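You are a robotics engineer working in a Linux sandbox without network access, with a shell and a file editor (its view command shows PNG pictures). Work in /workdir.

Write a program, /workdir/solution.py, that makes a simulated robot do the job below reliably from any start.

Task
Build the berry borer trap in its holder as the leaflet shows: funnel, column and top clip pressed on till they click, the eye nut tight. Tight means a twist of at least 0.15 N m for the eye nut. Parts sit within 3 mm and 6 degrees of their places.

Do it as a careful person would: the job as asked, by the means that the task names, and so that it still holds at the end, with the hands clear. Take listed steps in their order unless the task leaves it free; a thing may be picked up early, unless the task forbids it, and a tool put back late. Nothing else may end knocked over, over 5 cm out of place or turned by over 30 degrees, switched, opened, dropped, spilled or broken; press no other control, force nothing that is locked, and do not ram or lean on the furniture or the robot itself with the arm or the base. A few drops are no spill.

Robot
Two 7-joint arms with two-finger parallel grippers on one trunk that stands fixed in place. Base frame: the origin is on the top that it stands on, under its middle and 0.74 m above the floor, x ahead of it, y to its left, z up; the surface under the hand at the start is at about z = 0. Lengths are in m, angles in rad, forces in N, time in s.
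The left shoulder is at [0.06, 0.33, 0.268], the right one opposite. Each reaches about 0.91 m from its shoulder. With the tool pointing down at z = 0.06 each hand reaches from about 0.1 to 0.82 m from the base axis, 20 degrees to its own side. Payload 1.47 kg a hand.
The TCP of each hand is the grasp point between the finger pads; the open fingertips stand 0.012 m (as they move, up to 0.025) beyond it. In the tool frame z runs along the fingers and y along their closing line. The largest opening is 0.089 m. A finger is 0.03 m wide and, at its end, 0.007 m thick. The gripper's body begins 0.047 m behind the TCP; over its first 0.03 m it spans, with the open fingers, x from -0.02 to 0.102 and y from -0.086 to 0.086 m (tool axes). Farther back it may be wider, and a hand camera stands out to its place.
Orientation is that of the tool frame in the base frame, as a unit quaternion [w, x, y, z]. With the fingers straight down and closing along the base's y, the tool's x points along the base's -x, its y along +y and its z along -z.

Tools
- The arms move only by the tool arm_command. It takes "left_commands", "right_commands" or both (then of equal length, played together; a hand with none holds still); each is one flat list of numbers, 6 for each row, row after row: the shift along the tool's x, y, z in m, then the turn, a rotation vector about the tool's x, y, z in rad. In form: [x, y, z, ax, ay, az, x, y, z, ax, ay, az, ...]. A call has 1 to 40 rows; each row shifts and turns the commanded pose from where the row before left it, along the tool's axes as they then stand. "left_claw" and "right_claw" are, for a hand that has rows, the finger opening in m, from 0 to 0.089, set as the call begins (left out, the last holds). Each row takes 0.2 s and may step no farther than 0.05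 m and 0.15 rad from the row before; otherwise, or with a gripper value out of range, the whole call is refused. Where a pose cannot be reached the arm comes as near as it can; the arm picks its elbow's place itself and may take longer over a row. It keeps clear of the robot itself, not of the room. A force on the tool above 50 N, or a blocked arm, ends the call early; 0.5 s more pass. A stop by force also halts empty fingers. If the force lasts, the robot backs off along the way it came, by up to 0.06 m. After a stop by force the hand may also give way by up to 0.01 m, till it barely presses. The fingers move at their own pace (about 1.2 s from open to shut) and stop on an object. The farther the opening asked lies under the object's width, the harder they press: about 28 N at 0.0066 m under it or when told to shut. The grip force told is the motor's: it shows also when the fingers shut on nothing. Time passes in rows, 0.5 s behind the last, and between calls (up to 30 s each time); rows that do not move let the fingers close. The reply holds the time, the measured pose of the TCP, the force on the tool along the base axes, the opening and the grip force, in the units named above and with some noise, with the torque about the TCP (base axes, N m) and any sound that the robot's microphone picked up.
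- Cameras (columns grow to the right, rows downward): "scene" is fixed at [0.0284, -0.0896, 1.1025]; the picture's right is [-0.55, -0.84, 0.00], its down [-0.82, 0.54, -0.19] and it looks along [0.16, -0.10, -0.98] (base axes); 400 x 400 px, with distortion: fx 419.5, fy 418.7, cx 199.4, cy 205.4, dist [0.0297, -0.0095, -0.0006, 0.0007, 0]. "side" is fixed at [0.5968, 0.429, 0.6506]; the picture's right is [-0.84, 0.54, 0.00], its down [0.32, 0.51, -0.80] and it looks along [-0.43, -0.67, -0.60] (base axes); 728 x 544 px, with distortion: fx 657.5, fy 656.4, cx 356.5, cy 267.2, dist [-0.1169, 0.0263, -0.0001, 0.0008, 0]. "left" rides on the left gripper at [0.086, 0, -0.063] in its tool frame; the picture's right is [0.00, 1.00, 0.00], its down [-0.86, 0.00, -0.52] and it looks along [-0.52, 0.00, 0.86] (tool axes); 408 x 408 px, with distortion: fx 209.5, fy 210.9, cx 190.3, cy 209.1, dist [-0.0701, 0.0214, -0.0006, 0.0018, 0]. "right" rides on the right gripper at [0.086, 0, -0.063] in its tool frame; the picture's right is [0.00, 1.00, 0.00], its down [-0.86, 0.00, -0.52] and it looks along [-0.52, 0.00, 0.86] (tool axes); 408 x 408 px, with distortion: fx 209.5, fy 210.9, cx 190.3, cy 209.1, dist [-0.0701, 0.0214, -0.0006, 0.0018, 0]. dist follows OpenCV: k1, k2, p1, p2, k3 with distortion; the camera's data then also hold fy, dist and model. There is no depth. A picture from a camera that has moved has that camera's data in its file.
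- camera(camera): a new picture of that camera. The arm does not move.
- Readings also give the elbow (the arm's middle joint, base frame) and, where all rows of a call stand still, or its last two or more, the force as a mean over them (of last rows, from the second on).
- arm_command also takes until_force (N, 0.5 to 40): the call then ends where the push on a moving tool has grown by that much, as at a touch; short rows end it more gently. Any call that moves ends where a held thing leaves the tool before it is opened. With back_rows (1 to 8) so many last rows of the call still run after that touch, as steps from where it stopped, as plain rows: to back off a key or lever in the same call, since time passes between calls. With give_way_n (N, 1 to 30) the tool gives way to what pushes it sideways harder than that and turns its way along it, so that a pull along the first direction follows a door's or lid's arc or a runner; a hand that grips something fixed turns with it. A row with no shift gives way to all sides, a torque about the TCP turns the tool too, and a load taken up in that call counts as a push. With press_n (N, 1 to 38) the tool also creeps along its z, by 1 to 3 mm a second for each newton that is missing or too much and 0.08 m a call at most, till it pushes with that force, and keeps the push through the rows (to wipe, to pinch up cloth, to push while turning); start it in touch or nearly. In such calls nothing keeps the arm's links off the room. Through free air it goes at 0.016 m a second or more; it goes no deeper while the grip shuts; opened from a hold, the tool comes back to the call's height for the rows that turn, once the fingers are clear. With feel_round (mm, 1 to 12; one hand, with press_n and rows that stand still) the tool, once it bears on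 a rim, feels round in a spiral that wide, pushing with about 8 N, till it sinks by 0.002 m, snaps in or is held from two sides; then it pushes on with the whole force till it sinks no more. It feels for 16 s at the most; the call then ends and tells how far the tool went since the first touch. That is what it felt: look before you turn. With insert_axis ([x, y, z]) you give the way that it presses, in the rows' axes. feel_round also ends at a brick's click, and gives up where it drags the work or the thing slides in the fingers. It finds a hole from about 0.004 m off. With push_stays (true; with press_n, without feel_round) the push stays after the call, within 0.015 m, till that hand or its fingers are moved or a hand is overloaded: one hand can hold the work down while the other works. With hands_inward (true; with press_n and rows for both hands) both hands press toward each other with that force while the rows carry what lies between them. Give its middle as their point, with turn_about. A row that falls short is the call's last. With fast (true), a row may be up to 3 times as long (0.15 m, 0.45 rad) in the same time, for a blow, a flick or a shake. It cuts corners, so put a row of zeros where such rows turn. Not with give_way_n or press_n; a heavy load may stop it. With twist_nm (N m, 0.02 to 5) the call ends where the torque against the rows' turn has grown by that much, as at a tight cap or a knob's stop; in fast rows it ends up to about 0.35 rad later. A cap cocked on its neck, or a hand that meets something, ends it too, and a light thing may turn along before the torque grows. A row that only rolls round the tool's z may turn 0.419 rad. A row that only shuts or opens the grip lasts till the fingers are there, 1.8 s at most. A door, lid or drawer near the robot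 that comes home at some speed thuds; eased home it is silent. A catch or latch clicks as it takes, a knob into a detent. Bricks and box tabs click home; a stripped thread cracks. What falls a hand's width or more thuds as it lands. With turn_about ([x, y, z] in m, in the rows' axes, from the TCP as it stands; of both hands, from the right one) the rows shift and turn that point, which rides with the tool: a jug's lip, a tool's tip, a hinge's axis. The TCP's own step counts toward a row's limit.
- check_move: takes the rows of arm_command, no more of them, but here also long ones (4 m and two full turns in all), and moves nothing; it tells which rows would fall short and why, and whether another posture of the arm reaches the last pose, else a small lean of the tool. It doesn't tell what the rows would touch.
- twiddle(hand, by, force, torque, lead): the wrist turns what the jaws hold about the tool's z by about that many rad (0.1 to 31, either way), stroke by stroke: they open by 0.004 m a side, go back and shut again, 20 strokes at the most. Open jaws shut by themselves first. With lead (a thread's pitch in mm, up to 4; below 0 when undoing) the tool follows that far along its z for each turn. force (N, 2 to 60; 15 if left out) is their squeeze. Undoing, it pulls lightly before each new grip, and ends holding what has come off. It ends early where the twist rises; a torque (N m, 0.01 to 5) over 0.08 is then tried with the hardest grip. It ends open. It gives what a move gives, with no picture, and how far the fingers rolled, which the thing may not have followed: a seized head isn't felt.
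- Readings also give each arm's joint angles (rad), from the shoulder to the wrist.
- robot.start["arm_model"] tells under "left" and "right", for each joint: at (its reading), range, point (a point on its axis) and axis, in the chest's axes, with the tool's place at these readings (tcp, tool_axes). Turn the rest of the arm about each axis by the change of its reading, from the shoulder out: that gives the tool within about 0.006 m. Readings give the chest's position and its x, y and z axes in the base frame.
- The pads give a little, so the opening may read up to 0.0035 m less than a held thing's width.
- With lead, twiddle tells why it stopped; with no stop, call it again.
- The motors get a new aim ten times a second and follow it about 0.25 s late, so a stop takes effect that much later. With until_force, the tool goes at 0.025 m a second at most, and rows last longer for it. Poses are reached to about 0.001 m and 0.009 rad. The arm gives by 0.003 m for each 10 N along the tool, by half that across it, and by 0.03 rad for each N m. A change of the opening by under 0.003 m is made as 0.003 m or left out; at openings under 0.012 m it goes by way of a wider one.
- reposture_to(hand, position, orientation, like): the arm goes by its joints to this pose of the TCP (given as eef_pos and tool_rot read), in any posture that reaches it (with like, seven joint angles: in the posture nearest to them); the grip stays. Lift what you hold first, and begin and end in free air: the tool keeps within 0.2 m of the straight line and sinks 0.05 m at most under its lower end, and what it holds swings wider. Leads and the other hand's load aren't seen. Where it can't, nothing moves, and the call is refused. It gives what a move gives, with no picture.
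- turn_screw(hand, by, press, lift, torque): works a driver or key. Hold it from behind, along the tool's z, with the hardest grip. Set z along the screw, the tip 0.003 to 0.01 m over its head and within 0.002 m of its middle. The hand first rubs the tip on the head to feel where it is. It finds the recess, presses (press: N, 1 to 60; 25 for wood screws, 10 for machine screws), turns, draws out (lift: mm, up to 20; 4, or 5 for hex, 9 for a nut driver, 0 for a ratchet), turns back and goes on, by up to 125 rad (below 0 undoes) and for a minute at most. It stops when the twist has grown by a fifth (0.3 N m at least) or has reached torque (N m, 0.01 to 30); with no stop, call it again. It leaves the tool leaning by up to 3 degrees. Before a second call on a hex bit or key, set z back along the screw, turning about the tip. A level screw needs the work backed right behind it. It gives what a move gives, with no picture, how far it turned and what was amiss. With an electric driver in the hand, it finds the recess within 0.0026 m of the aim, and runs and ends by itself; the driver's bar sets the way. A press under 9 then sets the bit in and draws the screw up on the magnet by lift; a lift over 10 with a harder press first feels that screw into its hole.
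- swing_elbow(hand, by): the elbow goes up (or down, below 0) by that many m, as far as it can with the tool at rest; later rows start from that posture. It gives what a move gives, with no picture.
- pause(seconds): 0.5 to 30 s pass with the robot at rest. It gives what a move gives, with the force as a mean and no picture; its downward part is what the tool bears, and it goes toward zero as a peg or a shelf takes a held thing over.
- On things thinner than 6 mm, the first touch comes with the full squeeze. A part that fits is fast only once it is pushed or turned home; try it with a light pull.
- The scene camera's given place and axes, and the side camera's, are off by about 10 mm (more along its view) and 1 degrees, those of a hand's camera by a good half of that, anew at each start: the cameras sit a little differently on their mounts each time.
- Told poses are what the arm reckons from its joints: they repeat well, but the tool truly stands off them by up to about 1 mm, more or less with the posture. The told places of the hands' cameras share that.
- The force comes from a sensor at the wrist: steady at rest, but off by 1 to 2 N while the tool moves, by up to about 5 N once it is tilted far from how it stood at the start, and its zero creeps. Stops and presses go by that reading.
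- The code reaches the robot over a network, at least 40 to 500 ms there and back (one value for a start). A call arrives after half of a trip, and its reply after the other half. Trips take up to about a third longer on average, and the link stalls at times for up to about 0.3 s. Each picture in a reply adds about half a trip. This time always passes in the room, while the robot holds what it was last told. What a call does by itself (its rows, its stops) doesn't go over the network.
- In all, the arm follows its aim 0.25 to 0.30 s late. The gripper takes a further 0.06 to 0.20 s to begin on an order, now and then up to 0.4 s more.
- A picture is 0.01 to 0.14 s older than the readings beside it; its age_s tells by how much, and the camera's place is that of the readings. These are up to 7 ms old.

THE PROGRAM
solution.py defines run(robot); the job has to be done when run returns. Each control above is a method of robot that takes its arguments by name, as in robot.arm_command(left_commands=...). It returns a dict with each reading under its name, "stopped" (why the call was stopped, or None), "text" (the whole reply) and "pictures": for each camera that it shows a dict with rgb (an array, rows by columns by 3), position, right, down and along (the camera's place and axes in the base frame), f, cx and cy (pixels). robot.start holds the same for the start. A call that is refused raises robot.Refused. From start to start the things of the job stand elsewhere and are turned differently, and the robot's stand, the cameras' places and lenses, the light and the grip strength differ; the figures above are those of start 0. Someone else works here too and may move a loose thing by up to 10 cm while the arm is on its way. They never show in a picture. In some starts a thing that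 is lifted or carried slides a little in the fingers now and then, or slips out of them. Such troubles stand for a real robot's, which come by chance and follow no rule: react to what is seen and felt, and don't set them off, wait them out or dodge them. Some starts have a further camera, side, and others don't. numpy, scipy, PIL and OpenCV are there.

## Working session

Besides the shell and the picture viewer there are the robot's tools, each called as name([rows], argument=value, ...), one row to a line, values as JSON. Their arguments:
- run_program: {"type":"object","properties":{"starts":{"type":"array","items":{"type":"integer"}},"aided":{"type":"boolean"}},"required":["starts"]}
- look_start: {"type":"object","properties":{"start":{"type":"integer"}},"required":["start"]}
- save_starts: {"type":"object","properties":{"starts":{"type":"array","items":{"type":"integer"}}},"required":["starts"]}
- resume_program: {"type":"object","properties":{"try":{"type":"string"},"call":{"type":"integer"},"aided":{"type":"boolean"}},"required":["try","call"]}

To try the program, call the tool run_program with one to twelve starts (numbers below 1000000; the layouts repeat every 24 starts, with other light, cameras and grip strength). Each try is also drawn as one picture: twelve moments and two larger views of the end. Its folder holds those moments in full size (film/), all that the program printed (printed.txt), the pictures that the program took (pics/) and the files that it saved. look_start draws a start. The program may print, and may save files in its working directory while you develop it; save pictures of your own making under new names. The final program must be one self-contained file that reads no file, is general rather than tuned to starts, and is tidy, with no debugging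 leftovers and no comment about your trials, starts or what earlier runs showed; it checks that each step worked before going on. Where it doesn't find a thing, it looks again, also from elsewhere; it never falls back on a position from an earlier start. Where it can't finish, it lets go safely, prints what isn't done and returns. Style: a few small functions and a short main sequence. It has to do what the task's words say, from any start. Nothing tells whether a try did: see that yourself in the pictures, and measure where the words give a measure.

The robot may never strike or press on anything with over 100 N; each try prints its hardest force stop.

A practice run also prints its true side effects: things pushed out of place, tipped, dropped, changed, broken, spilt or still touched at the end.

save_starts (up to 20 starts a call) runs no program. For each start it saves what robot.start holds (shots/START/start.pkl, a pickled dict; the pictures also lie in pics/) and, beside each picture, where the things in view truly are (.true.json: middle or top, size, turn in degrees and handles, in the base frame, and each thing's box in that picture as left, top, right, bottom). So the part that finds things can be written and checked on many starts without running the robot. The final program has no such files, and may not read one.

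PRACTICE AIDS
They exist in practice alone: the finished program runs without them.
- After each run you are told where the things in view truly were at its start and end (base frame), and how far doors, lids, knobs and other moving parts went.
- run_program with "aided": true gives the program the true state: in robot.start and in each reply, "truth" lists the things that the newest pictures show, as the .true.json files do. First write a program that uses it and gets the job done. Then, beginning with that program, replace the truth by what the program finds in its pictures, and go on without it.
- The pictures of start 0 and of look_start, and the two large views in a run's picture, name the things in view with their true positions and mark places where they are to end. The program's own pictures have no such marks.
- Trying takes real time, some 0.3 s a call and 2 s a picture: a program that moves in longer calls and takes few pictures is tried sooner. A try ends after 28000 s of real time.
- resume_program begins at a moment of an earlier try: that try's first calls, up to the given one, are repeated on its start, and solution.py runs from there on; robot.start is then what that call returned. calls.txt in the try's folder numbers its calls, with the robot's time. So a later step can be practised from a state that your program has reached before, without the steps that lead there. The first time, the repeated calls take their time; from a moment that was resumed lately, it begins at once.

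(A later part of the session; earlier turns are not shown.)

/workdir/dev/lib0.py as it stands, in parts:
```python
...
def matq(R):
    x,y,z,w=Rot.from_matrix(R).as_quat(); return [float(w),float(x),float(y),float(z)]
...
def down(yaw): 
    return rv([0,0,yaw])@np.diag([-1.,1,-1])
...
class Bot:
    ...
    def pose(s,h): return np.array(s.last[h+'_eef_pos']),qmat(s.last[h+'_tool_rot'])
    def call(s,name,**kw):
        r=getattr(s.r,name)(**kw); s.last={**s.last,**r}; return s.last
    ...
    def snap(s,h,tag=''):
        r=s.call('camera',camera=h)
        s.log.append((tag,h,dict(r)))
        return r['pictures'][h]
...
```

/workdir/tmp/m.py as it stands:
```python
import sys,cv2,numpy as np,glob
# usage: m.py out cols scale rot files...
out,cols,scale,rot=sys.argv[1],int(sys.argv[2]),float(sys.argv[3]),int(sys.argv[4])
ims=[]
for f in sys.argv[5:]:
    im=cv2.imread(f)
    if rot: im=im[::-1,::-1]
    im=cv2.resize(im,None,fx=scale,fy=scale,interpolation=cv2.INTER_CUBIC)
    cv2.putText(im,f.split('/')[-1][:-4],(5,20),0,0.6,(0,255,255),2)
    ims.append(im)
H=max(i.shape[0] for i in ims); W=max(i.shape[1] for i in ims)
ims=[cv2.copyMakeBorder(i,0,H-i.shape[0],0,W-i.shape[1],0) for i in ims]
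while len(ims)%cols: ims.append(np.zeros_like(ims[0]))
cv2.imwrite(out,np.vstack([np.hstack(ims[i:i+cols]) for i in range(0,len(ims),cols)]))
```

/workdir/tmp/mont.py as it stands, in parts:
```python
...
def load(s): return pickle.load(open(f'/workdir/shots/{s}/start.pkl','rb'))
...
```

View /workdir/tmp/a.png

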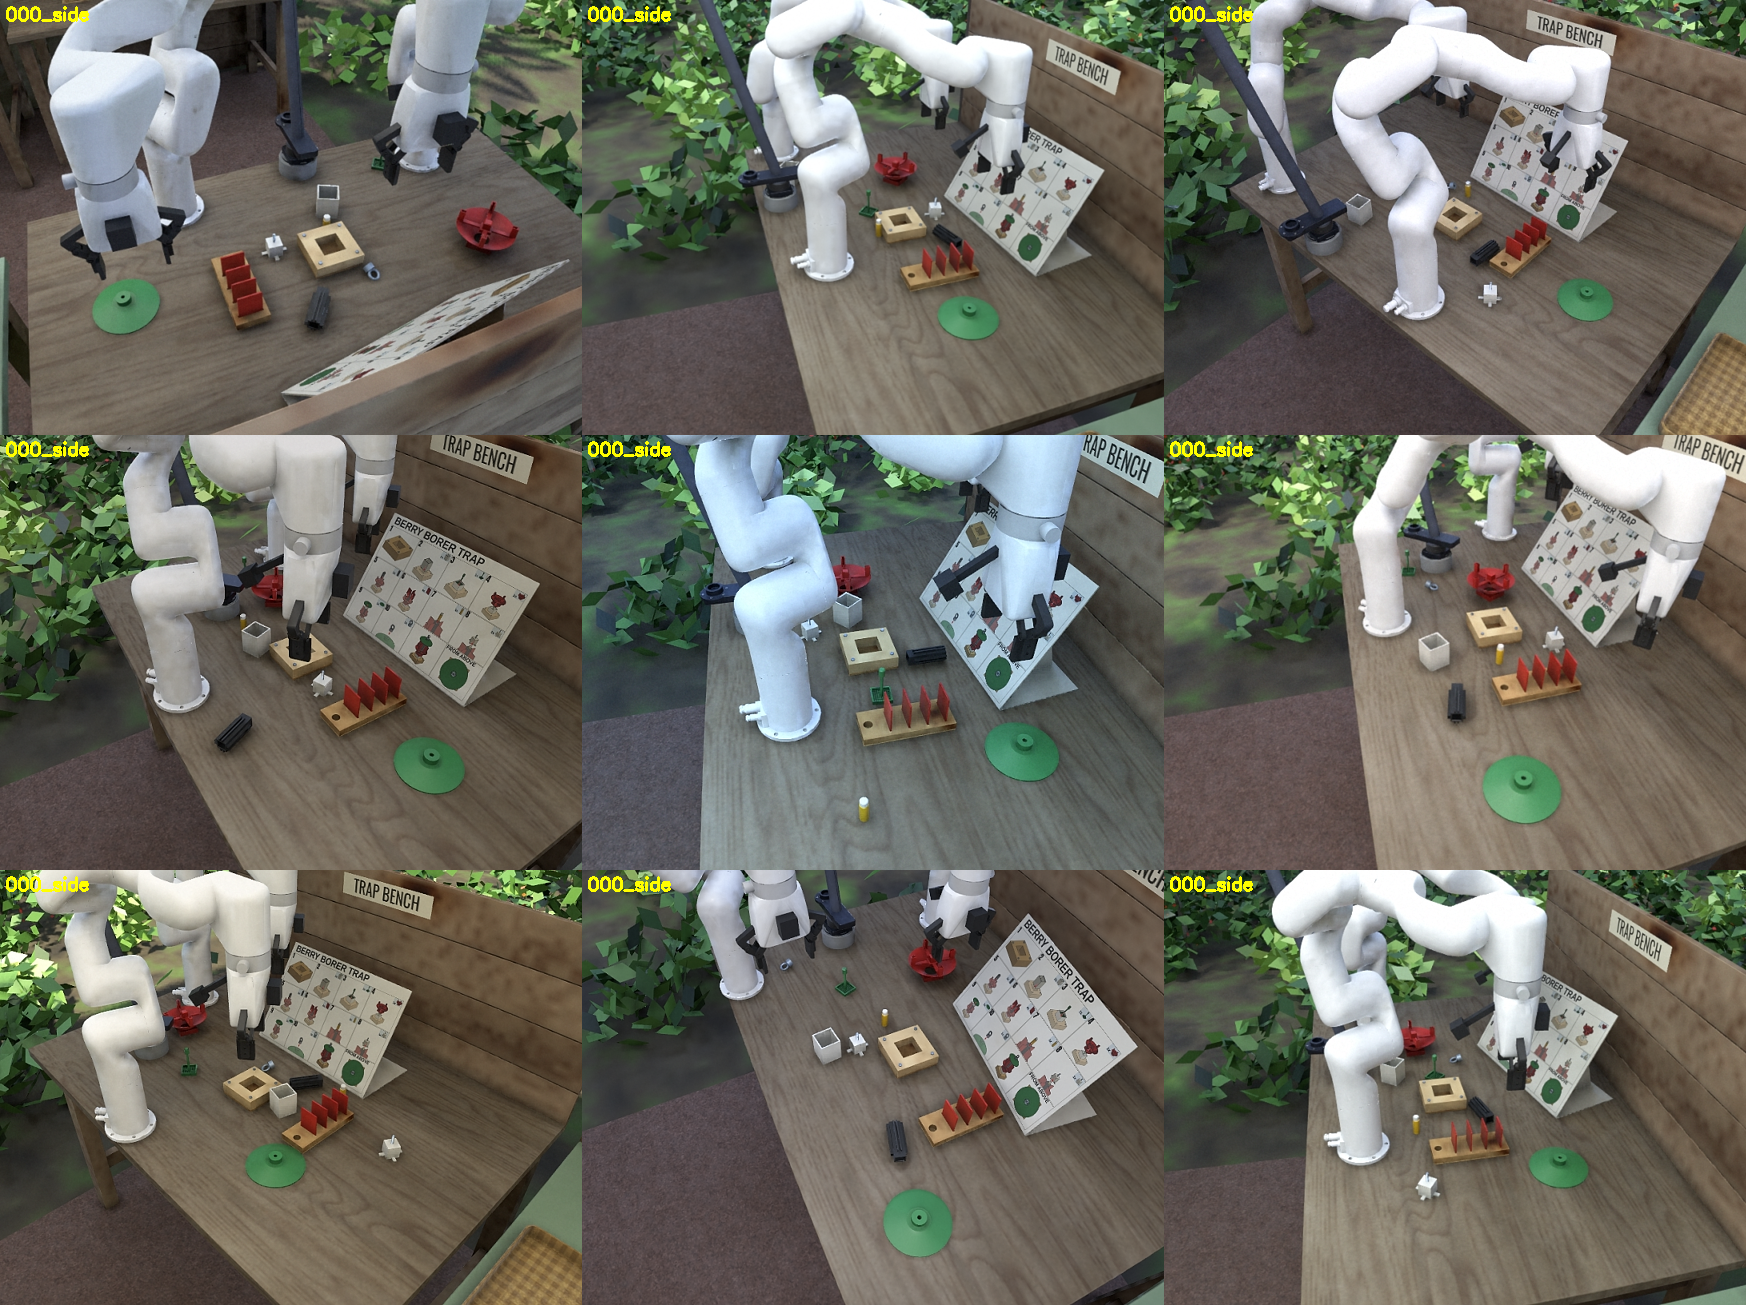

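```bash
cd /workdir; cat >> dev/lib0.py <<'E'

def skew(v): return np.array([[0,-v[2],v[1]],[v[2],0,-v[0]],[-v[1],v[0],0]])
def rotv(R): return cv2.Rodrigues(R)[0].ravel()
class Kin:
    def __init__(s,start,h):
        m=start['arm_model'][h]; c=np.array(start['chest position']); A=np.array(start['chest axes']).T
        s.q0=np.array(m['at']); s.lo,s.hi=np.array(m['range']).T
        s.pt=np.array(m['point'])@A.T+c; s.ax=np.array(m['axis'])@A.T; s.ax/=np.linalg.norm(s.ax,axis=1)[:,None]
        s.tcp=A@m['tcp']+c; s.R0=Rot.from_matrix(A@np.array(m['tool_axes']).T).as_matrix()
        s.K=[skew(a) for a in s.ax]; s.K2=[k@k for k in s.K]
        s.sg=np.ones(7)
    def fk(s,q):
        R=np.eye(3); t=np.zeros(3); P=np.empty((7,3)); A=np.empty((7,3))
        for i,d in enumerate(q-s.q0):
            P[i]=R@s.pt[i]+t; A[i]=R@s.ax[i]
            R=R@(np.eye(3)+np.sin(d)*s.K[i]+(1-np.cos(d))*s.K2[i]); t=P[i]-R@s.pt[i]
        return R@s.tcp+t,R@s.R0,P,A
    def ik(s,p,R,q,pull=0.3,it=60):
        q=np.array(q,float)
        for k in range(it):
            t,Rt,P,A=s.fk(q)
            e=np.r_[p-t,0.3*rotv(R@Rt.T)]
            J=np.vstack([np.cross(A,t-P).T,0.3*A.T])
            Ji=J.T@np.linalg.inv(J@J.T+1e-4*np.eye(6))
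            g=np.zeros(7); g[2]=-q[2]*pull; g[4]=-0.1*q[4]*pull
            dq=Ji@e
            if k<it-15: dq=dq+(g-Ji@(J@g))
            dq*=min(1,0.4/max(1e-9,np.abs(dq).max()))
            q=np.clip(q+dq,s.lo+0.05,s.hi-0.05)
            if np.abs(dq).max()<1e-4: break
        t,Rt,P,A=s.fk(q)
        return q,np.linalg.norm(np.r_[p-t,0.3*rotv(R@Rt.T)])
    def solve(s,p,R):
        out=[]
        a=np.arctan2(p[1]-s.pt[0][1],p[0]-s.pt[0][0])*s.ax[0][2]
        for q7 in (-2,0,2):
            q,e=s.ik(p,R,[a,-0.2,0,1.4,0,1.4,q7])
            if e<1e-3: out.append(q)
        out.sort(key=lambda q:abs(q[2])+0.3*abs(q[4])+0.02*abs(q[6]))
        return out[0] if out else None
E
cat > tmp/t.py <<'E'
exec(open('/workdir/dev/lib0.py').read())
np.set_printoptions(precision=3,suppress=True,linewidth=150)
st=pickle.load(open('/workdir/shots/0/start.pkl','rb'))
for h in ('left','right'):
    k=Kin(st,h)
    t,R,P,A=k.fk(np.zeros(7)); print(h,t,R,P,A,sep='\n')
k=Kin(st,'right')
print(k.fk(np.array([-1.541, -0.902, 1.363, 2.374, 1.148, 0.963, 2.541]))[0])
t0=time.time()
for y in range(-180,180,45): print(y,k.solve(np.array([0.3,-0.2,0.15]),down(np.radians(y))))
print(time.time()-t0)
for y in range(-180,180,45): print(y,k.solve(np.array([0.189,-0.304,0.03]),down(np.radians(y))))
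for y in range(-180,180,45): print(y,k.solve(np.array([0.076,-0.177,0.05]),down(np.radians(y))))
k=Kin(st,'left')
for y in range(-180,180,45): print(y,k.solve(np.array([0.3,-0.2,0.25]),down(np.radians(y))))
E
python3 tmp/t.py
```

```text
left
[-0.041  0.33   1.15 ]
[[-1. -0.  0.]
 [ 0. -1. -0.]
 [ 0. -0.  1.]]
[[ 0.06   0.33   0.268]
 [ 0.06   0.33   0.268]
 [ 0.06   0.33   0.561]
 [ 0.113  0.33   0.561]
 [ 0.035  0.33   0.904]
 [ 0.035  0.33   0.904]
 [-0.041  0.33   1.001]]
[[ 0.  0. -1.]
 [ 0.  1.  0.]
 [-0. -0. -1.]
 [ 0.  1. -0.]
 [-0.  0. -1.]
 [ 0.  1.  0.]
 [-0.  0. -1.]]
right
[-0.041 -0.33   1.15 ]
[[-1. -0. -0.]
 [ 0. -1. -0.]
 [-0. -0.  1.]]
[[ 0.06  -0.33   0.268]
 [ 0.06  -0.33   0.268]
 [ 0.06  -0.33   0.561]
 [ 0.113 -0.33   0.561]
 [ 0.035 -0.33   0.904]
 [ 0.035 -0.33   0.904]
 [-0.041 -0.33   1.   ]]
[[ 0.  0.  1.]
 [ 0.  1.  0.]
 [ 0. -0.  1.]
 [ 0.  1.  0.]
 [-0. -0.  1.]
 [ 0.  1.  0.]
 [-0. -0.  1.]]
[ 0.522 -0.356  0.171]
-180 [ 0.496 -0.608  0.001  2.817  0.001  0.932  0.496]
-135 [ 0.497 -0.607 -0.001  2.817 -0.001  0.932 -0.289]
-90 [ 0.496 -0.607  0.001  2.817  0.001  0.932 -1.075]
-45 [ 0.496 -0.607  0.001  2.817  0.001  0.932 -1.86 ]
0 [ 0.498 -0.607 -0.001  2.817 -0.001  0.932 -2.644]
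45 [ 0.496 -0.608  0.001  2.817  0.001  0.932  2.852]
90 [ 0.496 -0.608  0.001  2.817  0.001  0.932  2.067]
135 [ 0.498 -0.608 -0.001  2.817 -0.001  0.932  1.282]
0.14140820503234863
-180 None
-135 None
-90 None
-45 None
0 None
45 None
90 None
135 None
-180 None
-135 None
-90 None
-45 None
0 None
45 None
90 None
135 None
-180 [ 1.146  0.372 -0.     1.493  0.     1.276  1.146]
-135 [ 1.146  0.372 -0.     1.494  0.     1.276  1.931]
-90 [ 1.145  0.372  0.     1.494 -0.     1.276  2.717]
-45 [ 1.146  0.372 -0.     1.494  0.     1.276 -2.781]
0 [ 1.145  0.372  0.     1.493 -0.     1.276 -1.996]
45 [ 1.145  0.372  0.     1.493 -0.     1.276 -1.21 ]
90 [ 1.146  0.372 -0.     1.493  0.     1.276 -0.425]
135 [ 1.146  0.372 -0.     1.493  0.     1.276  0.36 ]
```

```bash
cd /workdir; cat > dev/ex2.py <<'E'
def run(robot):
    np.set_printoptions(precision=4,suppress=True,linewidth=170)
    b=Bot(robot)
    K={h:Kin(robot.start,h) for h in ('left','right')}
    def rep(h,p,R,like=None):
        p=np.array(p,float)
        q=K[h].solve(p,R) if like is None else K[h].ik(p,R,like,pull=0)[0]
        t=b.last['clock']; t0=time.time()
        try:
            r=b.call('reposture_to',hand=h,position=[float(x) for x in p],orientation=matq(R),like=[float(x) for x in q])
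        except robot.Refused as e:
            print('refused',e); return
        pp,RR=b.pose(h)
        print('rep',h,'dt',round(r['clock']-t,2),round(time.time()-t0,1),q,np.array(r[h+'_joint angles'])-q,(pp-p)*1000,rotv(RR@R.T),r['stopped'])
        return r
    r=rep('left',[0.3,0.3,0.35],down(np.pi)); print(r['text'])
    rep('right',[0.3,-0.3,0.35],down(np.pi))
    rep('right',[0.3,-0.25,0.3],down(2))
    rep('right',[0.3,-0.25,0.3],down(2),[1,-0.5,-0.8,2,-0.5,1.4,1])
    rep('right',[0.3,-0.25,0.3],down(2),[-1,-0.5,0.8,2,0.5,1.4,1])
    rep('right',[0.3,-0.25,0.3],down(-1))
    rep('right',[0.3,-0.25,0.3],down(1))
    rep('right',[0.28,-0.2,0.15],down(np.pi))
    p0,R0=b.pose('right')
    def show(tag):
        p,R=b.pose('right'); print(tag,b.last['clock'],R0.T@(p-p0)*1000,rotv(R0.T@R),np.array(b.last['right_joint angles']),b.last['right_force'])
    for i in range(4):
        b.call('arm_command',right_commands=[0]*6); show('zero')
    for i in range(6):
        b.call('arm_command',right_commands=[0.0003,0,0,0,0,0]); show('x.3')
    for i in range(6):
        b.call('arm_command',right_commands=[-0.0003,0,0,0,0,0]); show('-x.3')
    for i in range(6):
        b.call('arm_command',right_commands=[0,0.0003,0,0,0,0]); show('y.3')
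    for i in range(6):
        b.call('arm_command',right_commands=[0,-0.0003,0,0,0,0]); show('-y.3')
    for i in range(4):
        b.call('arm_command',right_commands=[0,0,0,0,0,0.004]); show('rz')
    for i in range(4):
        b.call('arm_command',right_commands=[0,0,0,0,0,-0.004]); show('-rz')
    b.call('arm_command',right_commands=[0,0,-0.04,0,0,0]*2); show('up')
    b.call('pause',seconds=1); show('pause')
    b.call('arm_command',right_commands=[0,0,0.04,0,0,0]*2); show('down')
    b.call('pause',seconds=1); show('pause')
    b.call('arm_command',right_commands=[0,0,-0.04,0,0,0]*2); show('up')
    b.call('arm_command',right_commands=[0,0,0.04,0,0,0]*2+[0]*12); show('down')
    print(b.last['text'])
    r=robot.check_move(right_commands=[0.6,0,0,0,0,0]); print(r['text'],r.keys())
    r=robot.check_move(right_commands=[0.05,0,0,0,0,0]); print(r['text'],r.keys())
    r=robot.check_move(right_commands=[0.15,-0.1,0.1,0,0,0]); print(r['text'],r.keys())
    for w in (0.06,0.03,0.01,0.0):
        b.call('arm_command',right_commands=[0]*6,right_claw=w); print(w,b.last['clock'],b.last['right_width'],b.last['right_finger_force']); b.snap('right')
E
cat dev/lib0.py dev/ex2.py > solution.py
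```

```text
(no output)
```

run_program(starts=[0], aided=true)

```text
start 0: the program ran to its end; ended at 70 s after 61 calls; force stops 0; side effects: none; picture: runs/006_start0/film.png
truly, at the start (base frame, m): catch jar middle [0.076, -0.177, 0.031], turned -82.0 degrees; lift strainer middle [0.363, -0.137, 0.039], turned -136.0 degrees; trap vane middle [0.261, -0.43, 0.04], turned -92.0 degrees; trap vane middle [0.297, -0.431, 0.04], turned -92.0 degrees; trap vane middle [0.333, -0.432, 0.04], turned -92.0 degrees; trap vane middle [0.369, -0.434, 0.04], turned -92.0 degrees; lure vial middle [0.215, -0.116, 0.026], turned -127.0 degrees; rain roof middle [0.27, -0.628, 0.016], turned 155.0 degrees; trap funnel middle [0.296, 0.083, 0.038], turned 99.0 degrees; slotted column middle [0.392, -0.321, 0.018], turned 104.0 degrees; top clip middle [0.189, -0.304, 0.029], turned -143.0 degrees; eye nut middle [0.247, -0.065, 0.008], turned 54.0 degrees; leaflet middle [0.579, -0.318, 0.133], turned -103.0 degrees
truly, at the end (base frame, m): catch jar middle [0.076, -0.177, 0.031], turned -82.0 degrees; lift strainer middle [0.363, -0.137, 0.039], turned -136.0 degrees; trap vane middle [0.261, -0.43, 0.04], turned -92.0 degrees; trap vane middle [0.297, -0.431, 0.04], turned -92.0 degrees; trap vane middle [0.333, -0.432, 0.04], turned -92.0 degrees; trap vane middle [0.369, -0.434, 0.04], turned -92.0 degrees; lure vial middle [0.215, -0.116, 0.026], turned -127.0 degrees; rain roof middle [0.27, -0.628, 0.016], turned 155.0 degrees; trap funnel middle [0.296, 0.083, 0.038], turned 99.0 degrees; slotted column middle [0.392, -0.321, 0.018], turned 104.0 degrees; top clip middle [0.189, -0.304, 0.029], turned -143.0 degrees; eye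 nut middle [0.247, -0.065, 0.008], turned 54.0 degrees; leaflet middle [0.579, -0.318, 0.133], turned -103.0 degrees
4, 0.0]
-rz 54.1 [-0.     -0.2    -0.0008] [0.    0.002 0.01 ] [ 0.538 -0.688 -0.003  2.862 -0.003  0.97   0.548] [0.1, -0.4, 0.0]
-rz 55.0 [-0.     -0.2    -0.0008] [0.    0.002 0.01 ] [ 0.538 -0.688 -0.003  2.862 -0.003  0.97   0.548] [-0.1, -0.4, -0.1]
-rz 55.8 [ 0.0004 -0.2004  0.0992] [0.    0.002 0.   ] [ 0.539 -0.688 -0.005  2.862 -0.005  0.97   0.539] [-0.1, -0.2, 0.0]
up 57.0 [ -0.32     0.62   -79.9975] [0.002 0.004 0.002] [ 0.531 -0.784  0.002  2.679  0.     1.248  0.534] [0.0, 0.0, 0.0]
pause 58.6 [ -0.4188   0.6188 -79.6971] [0.002 0.004 0.002] [ 0.531 -0.784  0.002  2.681  0.     1.246  0.534] [-0.2, 0.0, -0.1]
down 59.6 [ 0.2004 -0.0004  0.0992] [0.    0.002 0.002] [ 0.524 -0.688  0.01   2.862  0.007  0.97   0.531] [-0.1, 0.1, -0.6]
pause 61.2 [ 0.1992 -0.0992 -0.2012] [0.002 0.004 0.002] [ 0.524 -0.691  0.01   2.864  0.007  0.969  0.531] [0.1, -0.1, -0.2]
up 62.3 [ -0.62     0.22   -79.9979] [0.002 0.006 0.002] [ 0.534 -0.785  0.002  2.681 -0.002  1.246  0.536] [0.1, -0.3, 0.3]
down 63.7 [-0.7016 -0.2984 -0.3984] [0.002 0.004 0.002] [ 0.527 -0.695  0.009  2.866  0.005  0.972  0.532] [0.0, -0.4, -0.3]
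clock: 63.7
left_eef_pos: [0.2997, 0.3001, 0.3495]
left_tool_rot: [-0.001, 1.0, 0.0, -0.001]
left_force: [0.2, -0.3, 0.0]
left_mean force: [0.14, -0.27, -0.04]
left_wrist_torque: [0.03, 0.02, -0.02]
left_width: 0.0888
left_finger_force: 0.0
left_joint angles: [0.11, -0.801, 0.009, 2.346, 0.005, 1.6, 0.117]
left_elbow: [-0.1129, 0.349, 0.509]
right_eef_pos: [0.2794, -0.1998, 0.1504]
right_tool_rot: [0.001, 1.0, -0.001, 0.0]
right_force: [0.0, -0.4, -0.3]
right_mean force: [0.29, -0.09, -0.81]
right_wrist_torque: [0.05, 0.01, 0.01]
right_width: 0.0888
right_finger_force: 0.1
right_joint angles: [0.527, -0.695, 0.009, 2.866, 0.005, 0.972, 0.532]
right_elbow: [-0.0671, -0.4041, 0.5272]
right joints allow a turn about the tool's z of: [3.316, -4.538]
chest position: [0.0001, -0.0001, 0.2681]
chest axes: [[1.0, 0.0, 0.0], [0.0, 1.0, 0.0], [0.0, 0.0, 1.0]]
right hand would fall short: row 1 (row 1: the arm is stretched; short by 0.12 m and 0.0 rad; no clear posture reaches the last pose from here) dict_keys(['stopped', 'text', 'right hand would fall short', 'truth', 'pictures'])
every row is in reach dict_keys(['stopped', 'text', 'every row is in reach', 'truth', 'pictures'])
every row is in reach dict_keys(['stopped', 'text', 'every row is in reach', 'truth', 'pictures'])
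0.06 65.4 0.06 0.0
0.03 67.0 0.0301 0.1
0.01 68.4 0.0099 0.0
0.0 69.6 0.0 22.7
```

```bash
cd /workdir; cat $(ls -d runs/* | tail -1)/printed.txt
```

```text
rep left dt 3.5 6.6 [ 0.1216 -0.8034  0.0009  2.3449  0.0007  1.6001  0.1228] [-0.0116  0.0024  0.0081 -0.0009  0.0043 -0.0001 -0.0058] [-0.1  0.5 -0.3] [0.002 0.002 0.002] None
clock: 3.5
left_eef_pos: [0.2999, 0.3005, 0.3497]
left_tool_rot: [-0.001, 1.0, 0.001, -0.001]
left_force: [0.1, -0.4, 0.3]
left_wrist_torque: [0.04, 0.02, -0.02]
left_width: 0.0888
left_finger_force: 0.1
left_joint angles: [0.11, -0.801, 0.009, 2.344, 0.005, 1.6, 0.117]
left_elbow: [-0.1129, 0.3491, 0.5102]
right_eef_pos: [0.1861, -0.7103, 0.3138]
right_tool_rot: [0.0, 0.0, 1.0, 0.0]
right_force: [0.0, 0.0, 0.0]
right_wrist_torque: [-0.01, 0.0, 0.0]
right_width: 0.0888
right_finger_force: 0.1
right_joint angles: [-1.628, -0.284, 0.328, 2.07, 0.093, 1.34, 1.808]
right_elbow: [0.079, -0.2968, 0.563]
chest position: [0.0001, -0.0001, 0.2681]
chest axes: [[1.0, 0.0001, 0.0], [-0.0001, 1.0, 0.0], [0.0, 0.0, 1.0]]
rep right dt 2.8 4.0 [ 0.1232 -0.8025  0.0009  2.3448  0.0006  1.5994  0.1233] [-0.0082 -0.0025  0.0021  0.0012  0.0064 -0.0004 -0.0083] [-0.2 -0.1 -0.4] [ 0.004 -0.     0.002] None
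rep right dt 2.4 3.2 [ 0.3253 -0.7946 -0.002   2.4857 -0.0015  1.4507  1.4651] [-0.0143  0.0036  0.011  -0.0037  0.0065  0.0033 -0.0111] [-0.3  0.3 -0.2] [-0.0023  0.0038  0.0028] None
rep right dt 1.5 1.8 [ 0.8443 -0.8609 -0.3458  2.4756 -0.2607  1.4991  1.7738] [ 0.0497 -0.0121 -0.0312 -0.0046 -0.0233  0.0139  0.0252] [-0.1 -0.4 -0.1] [0.0005 0.0044 0.0028] None
rep right dt 2.6 3.2 [-0.6922 -1.0641  0.5992  2.444   0.518   1.6629  0.8213] [ 0.0362  0.0221 -0.0132  0.001  -0.022  -0.0169  0.0247] [ 0.2 -0.3  0.3] [-0.0044  0.0005  0.0011] None
rep right dt 3.8 4.8 [ 0.3212 -0.794   0.0008  2.4854  0.0006  1.4504 -1.8204] [ 0.0228 -0.005  -0.0148  0.0016 -0.0126 -0.0004  0.0144] [-0.1  0.1  0.2] [-0.0002 -0.0045  0.0011] None
rep right dt 5.6 7.6 [ 0.3201 -0.7945  0.0017  2.4856  0.0012  1.4506  2.4622] [-0.0321 -0.0035  0.0223  0.0014  0.0148 -0.0016 -0.0222] [ 0.4 -0.2 -0.2] [ 0.0002 -0.0045  0.0033] None
rep right dt 3.0 3.6 [ 0.5332 -0.6913  0.0008  2.8658  0.0006  0.9672  0.533 ] [ 0.0078  0.0033 -0.0058 -0.0038 -0.0076  0.0048  0.006 ] [ 0.1 -0.1  0. ] [-0.004  0.004  0.   ] None
zero 26.1 [ 0.1     0.     -0.0004] [ 0.    -0.     0.002] [ 0.539 -0.688 -0.005  2.862 -0.007  0.972  0.541] [-0.2, -0.1, -0.1]
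zero 26.9 [ 0.1     0.     -0.0004] [ 0.    -0.     0.002] [ 0.539 -0.688 -0.005  2.862 -0.007  0.972  0.541] [-0.1, -0.3, -0.1]
zero 27.8 [ 0.1     0.     -0.0004] [ 0.    -0.     0.002] [ 0.539 -0.688 -0.005  2.862 -0.007  0.972  0.541] [-0.1, -0.1, -0.2]
zero 28.6 [ 0.1     0.     -0.0004] [ 0.    -0.     0.002] [ 0.539 -0.688 -0.005  2.862 -0.007  0.972  0.541] [-0.1, -0.2, -0.2]
x.3 29.5 [ 0.1     0.     -0.0004] [ 0.    -0.     0.002] [ 0.539 -0.688 -0.005  2.862 -0.007  0.972  0.541] [-0.1, -0.2, -0.2]
x.3 30.3 [ 0.1     0.     -0.0004] [ 0.    -0.     0.002] [ 0.539 -0.688 -0.005  2.862 -0.007  0.972  0.541] [-0.2, -0.2, -0.1]
x.3 31.2 [ 1.4992 -0.2992 -0.2072] [ 0.    -0.     0.002] [ 0.539 -0.681 -0.007  2.859 -0.007  0.969  0.539] [-0.2, 0.0, -0.3]
x.3 32.0 [ 1.3996 -0.3996 -0.1072] [ 0.    -0.     0.002] [ 0.539 -0.681 -0.007  2.859 -0.007  0.969  0.539] [-0.2, -0.1, -0.4]
x.3 32.9 [ 1.3996 -0.3996 -0.1072] [ 0.    -0.     0.002] [ 0.539 -0.681 -0.007  2.859 -0.007  0.969  0.539] [-0.3, -0.1, -0.3]
x.3 33.7 [ 1.3996 -0.3996 -0.1072] [ 0.    -0.     0.002] [ 0.539 -0.681 -0.007  2.859 -0.007  0.969  0.539] [-0.2, 0.0, -0.3]
-x.3 34.6 [ 1.3996 -0.3996 -0.1072] [ 0.    -0.     0.002] [ 0.539 -0.681 -0.007  2.859 -0.007  0.969  0.539] [-0.2, 0.0, -0.3]
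-x.3 35.4 [ 1.3996 -0.3996 -0.1072] [ 0.    -0.     0.002] [ 0.539 -0.681 -0.007  2.859 -0.007  0.969  0.539] [-0.3, -0.1, -0.3]
-x.3 36.3 [ 1.3996 -0.3996 -0.1072] [ 0.    -0.     0.002] [ 0.539 -0.681 -0.007  2.859 -0.007  0.969  0.539] [-0.2, 0.1, -0.2]
-x.3 37.1 [ 1.3996 -0.3996 -0.1072] [ 0.    -0.     0.002] [ 0.539 -0.681 -0.007  2.859 -0.007  0.969  0.539] [-0.3, 0.0, -0.3]
-x.3 38.0 [-0.1996 -0.1004  0.1004] [ 0.    -0.     0.002] [ 0.539 -0.688 -0.005  2.862 -0.005  0.97   0.541] [-0.1, -0.3, -0.1]
-x.3 38.8 [-0.1 -0.1 -0. ] [ 0.    -0.     0.002] [ 0.539 -0.688 -0.005  2.862 -0.005  0.97   0.541] [-0.1, -0.2, -0.1]
y.3 39.7 [-0.1 -0.1 -0. ] [ 0.    -0.     0.002] [ 0.539 -0.688 -0.005  2.862 -0.005  0.97   0.541] [0.0, -0.4, -0.2]
y.3 40.5 [-0.1 -0.1 -0. ] [ 0.    -0.     0.002] [ 0.539 -0.688 -0.005  2.862 -0.005  0.97   0.541] [-0.2, -0.3, -0.1]
y.3 41.4 [-0.6996  0.5996  0.1052] [ 0.    -0.     0.002] [ 0.539 -0.693 -0.007  2.864 -0.007  0.974  0.539] [-0.1, -0.3, -0.2]
y.3 42.2 [0.1004 1.4996 0.1056] [ 0.    -0.     0.002] [ 0.538 -0.689 -0.009  2.864 -0.009  0.972  0.536] [-0.2, -0.2, -0.3]
y.3 43.1 [0.1004 1.3996 0.1052] [ 0.    -0.     0.002] [ 0.538 -0.689 -0.009  2.864 -0.009  0.972  0.536] [-0.2, -0.2, -0.2]
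y.3 43.9 [0.1004 1.4996 0.1056] [ 0.    -0.     0.002] [ 0.538 -0.689 -0.009  2.864 -0.009  0.972  0.536] [-0.1, -0.1, -0.3]
-y.3 44.8 [0.1004 1.4996 0.1056] [ 0.    -0.     0.002] [ 0.538 -0.689 -0.009  2.864 -0.009  0.972  0.536] [-0.1, -0.2, -0.2]
-y.3 45.6 [0.1004 1.3996 0.1052] [ 0.    -0.     0.002] [ 0.538 -0.689 -0.009  2.864 -0.009  0.972  0.536] [-0.2, -0.2, -0.3]
-y.3 46.5 [0.1004 1.3996 0.1052] [ 0.    -0.     0.002] [ 0.538 -0.689 -0.009  2.864 -0.009  0.972  0.536] [-0.2, -0.3, -0.2]
-y.3 47.3 [-0.0004 -0.1996 -0.1008] [0.    0.002 0.002] [ 0.539 -0.688 -0.005  2.862 -0.005  0.97   0.541] [-0.2, 0.0, -0.3]
-y.3 48.2 [-0.     -0.1    -0.0004] [ 0.    -0.     0.002] [ 0.539 -0.688 -0.005  2.862 -0.005  0.97   0.539] [-0.4, -0.2, -0.4]
-y.3 49.0 [-0.     -0.1    -0.0004] [ 0.    -0.     0.002] [ 0.539 -0.688 -0.005  2.862 -0.005  0.97   0.539] [-0.3, -0.1, -0.3]
rz 49.9 [-0.     -0.1    -0.0004] [ 0.    -0.     0.002] [ 0.539 -0.688 -0.005  2.862 -0.005  0.97   0.539] [-0.4, -0.2, -0.3]
rz 50.7 [-0.     -0.1    -0.0004] [0.    0.002 0.01 ] [ 0.538 -0.688 -0.003  2.862 -0.003  0.97   0.548] [-0.2, -0.1, -0.3]
rz 51.6 [-0.     -0.2    -0.0008] [ 0.   -0.    0.01] [ 0.538 -0.688 -0.003  2.862 -0.003  0.97   0.548] [-0.2, -0.2, -0.3]
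rz 52.4 [-0.     -0.2    -0.0008] [0.    0.002 0.02 ] [ 0.536 -0.688 -0.002  2.862 -0.003  0.97   0.555] [-0.1, -0.1, -0.1]
-rz 53.3 [ 0.0004 -0.2004  0.0992] [0.    0.002 0.01 ] [ 0.538 -0.688 -0.003  2.862 -0.003  0.97   0.548] [-0.1, -0.4, 0.0]
-rz 54.1 [-0.     -0.2    -0.0008] [0.    0.002 0.01 ] [ 0.538 -0.688 -0.003  2.862 -0.003  0.97   0.548] [0.1, -0.4, 0.0]
-rz 55.0 [-0.     -0.2    -0.0008] [0.    0.002 0.01 ] [ 0.538 -0.688 -0.003  2.862 -0.003  0.97   0.548] [-0.1, -0.4, -0.1]
-rz 55.8 [ 0.0004 -0.2004  0.0992] [0.    0.002 0.   ] [ 0.539 -0.688 -0.005  2.862 -0.005  0.97   0.539] [-0.1, -0.2, 0.0]
up 57.0 [ -0.32     0.62   -79.9975] [0.002 0.004 0.002] [ 0.531 -0.784  0.002  2.679  0.     1.248  0.534] [0.0, 0.0, 0.0]
pause 58.6 [ -0.4188   0.6188 -79.6971] [0.002 0.004 0.002] [ 0.531 -0.784  0.002  2.681  0.     1.246  0.534] [-0.2, 0.0, -0.1]
down 59.6 [ 0.2004 -0.0004  0.0992] [0.    0.002 0.002] [ 0.524 -0.688  0.01   2.862  0.007  0.97   0.531] [-0.1, 0.1, -0.6]
pause 61.2 [ 0.1992 -0.0992 -0.2012] [0.002 0.004 0.002] [ 0.524 -0.691  0.01   2.864  0.007  0.969  0.531] [0.1, -0.1, -0.2]
up 62.3 [ -0.62     0.22   -79.9979] [0.002 0.006 0.002] [ 0.534 -0.785  0.002  2.681 -0.002  1.246  0.536] [0.1, -0.3, 0.3]
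down 63.7 [-0.7016 -0.2984 -0.3984] [0.002 0.004 0.002] [ 0.527 -0.695  0.009  2.866  0.005  0.972  0.532] [0.0, -0.4, -0.3]
clock: 63.7
left_eef_pos: [0.2997, 0.3001, 0.3495]
left_tool_rot: [-0.001, 1.0, 0.0, -0.001]
left_force: [0.2, -0.3, 0.0]
left_mean force: [0.14, -0.27, -0.04]
left_wrist_torque: [0.03, 0.02, -0.02]
left_width: 0.0888
left_finger_force: 0.0
left_joint angles: [0.11, -0.801, 0.009, 2.346, 0.005, 1.6, 0.117]
left_elbow: [-0.1129, 0.349, 0.509]
right_eef_pos: [0.2794, -0.1998, 0.1504]
right_tool_rot: [0.001, 1.0, -0.001, 0.0]
right_force: [0.0, -0.4, -0.3]
right_mean force: [0.29, -0.09, -0.81]
right_wrist_torque: [0.05, 0.01, 0.01]
right_width: 0.0888
right_finger_force: 0.1
right_joint angles: [0.527, -0.695, 0.009, 2.866, 0.005, 0.972, 0.532]
right_elbow: [-0.0671, -0.4041, 0.5272]
right joints allow a turn about the tool's z of: [3.316, -4.538]
chest position: [0.0001, -0.0001, 0.2681]
chest axes: [[1.0, 0.0, 0.0], [0.0, 1.0, 0.0], [0.0, 0.0, 1.0]]
right hand would fall short: row 1 (row 1: the arm is stretched; short by 0.12 m and 0.0 rad; no clear posture reaches the last pose from here) dict_keys(['stopped', 'text', 'right hand would fall short', 'truth', 'pictures'])
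every row is in reach dict_keys(['stopped', 'text', 'every row is in reach', 'truth', 'pictures'])
every row is in reach dict_keys(['stopped', 'text', 'every row is in reach', 'truth', 'pictures'])
0.06 65.4 0.06 0.0
0.03 67.0 0.0301 0.1
0.01 68.4 0.0099 0.0
0.0 69.6 0.0 22.7
```

```bash
cd /workdir; R=$(ls -d runs/* | tail -1); python3 tmp/m.py tmp/a.png 2 1.5 0 $(ls $R/pics/*right.png | tail -4); python3 - <<'E'
import cv2,numpy as np
a=cv2.imread('/workdir/shots/1/pics/000_side.png'); b=cv2.imread('/workdir/shots/10/pics/000_side.png'); c=cv2.imread('/workdir/shots/0/pics/000_side.png'); d=cv2.imread('/workdir/shots/3/pics/000_side.png')
f=lambda x:cv2.resize(x,(800,800),interpolation=cv2.INTER_CUBIC)
cv2.imwrite('/workdir/tmp/b.png',np.vstack([np.hstack([f(a[0:300,330:630]),f(b[0:300,380:680])]),np.hstack([f(c[0:300,150:450]),f(d[50:350,0:300])])]))
E
```

```text
(no output)
```

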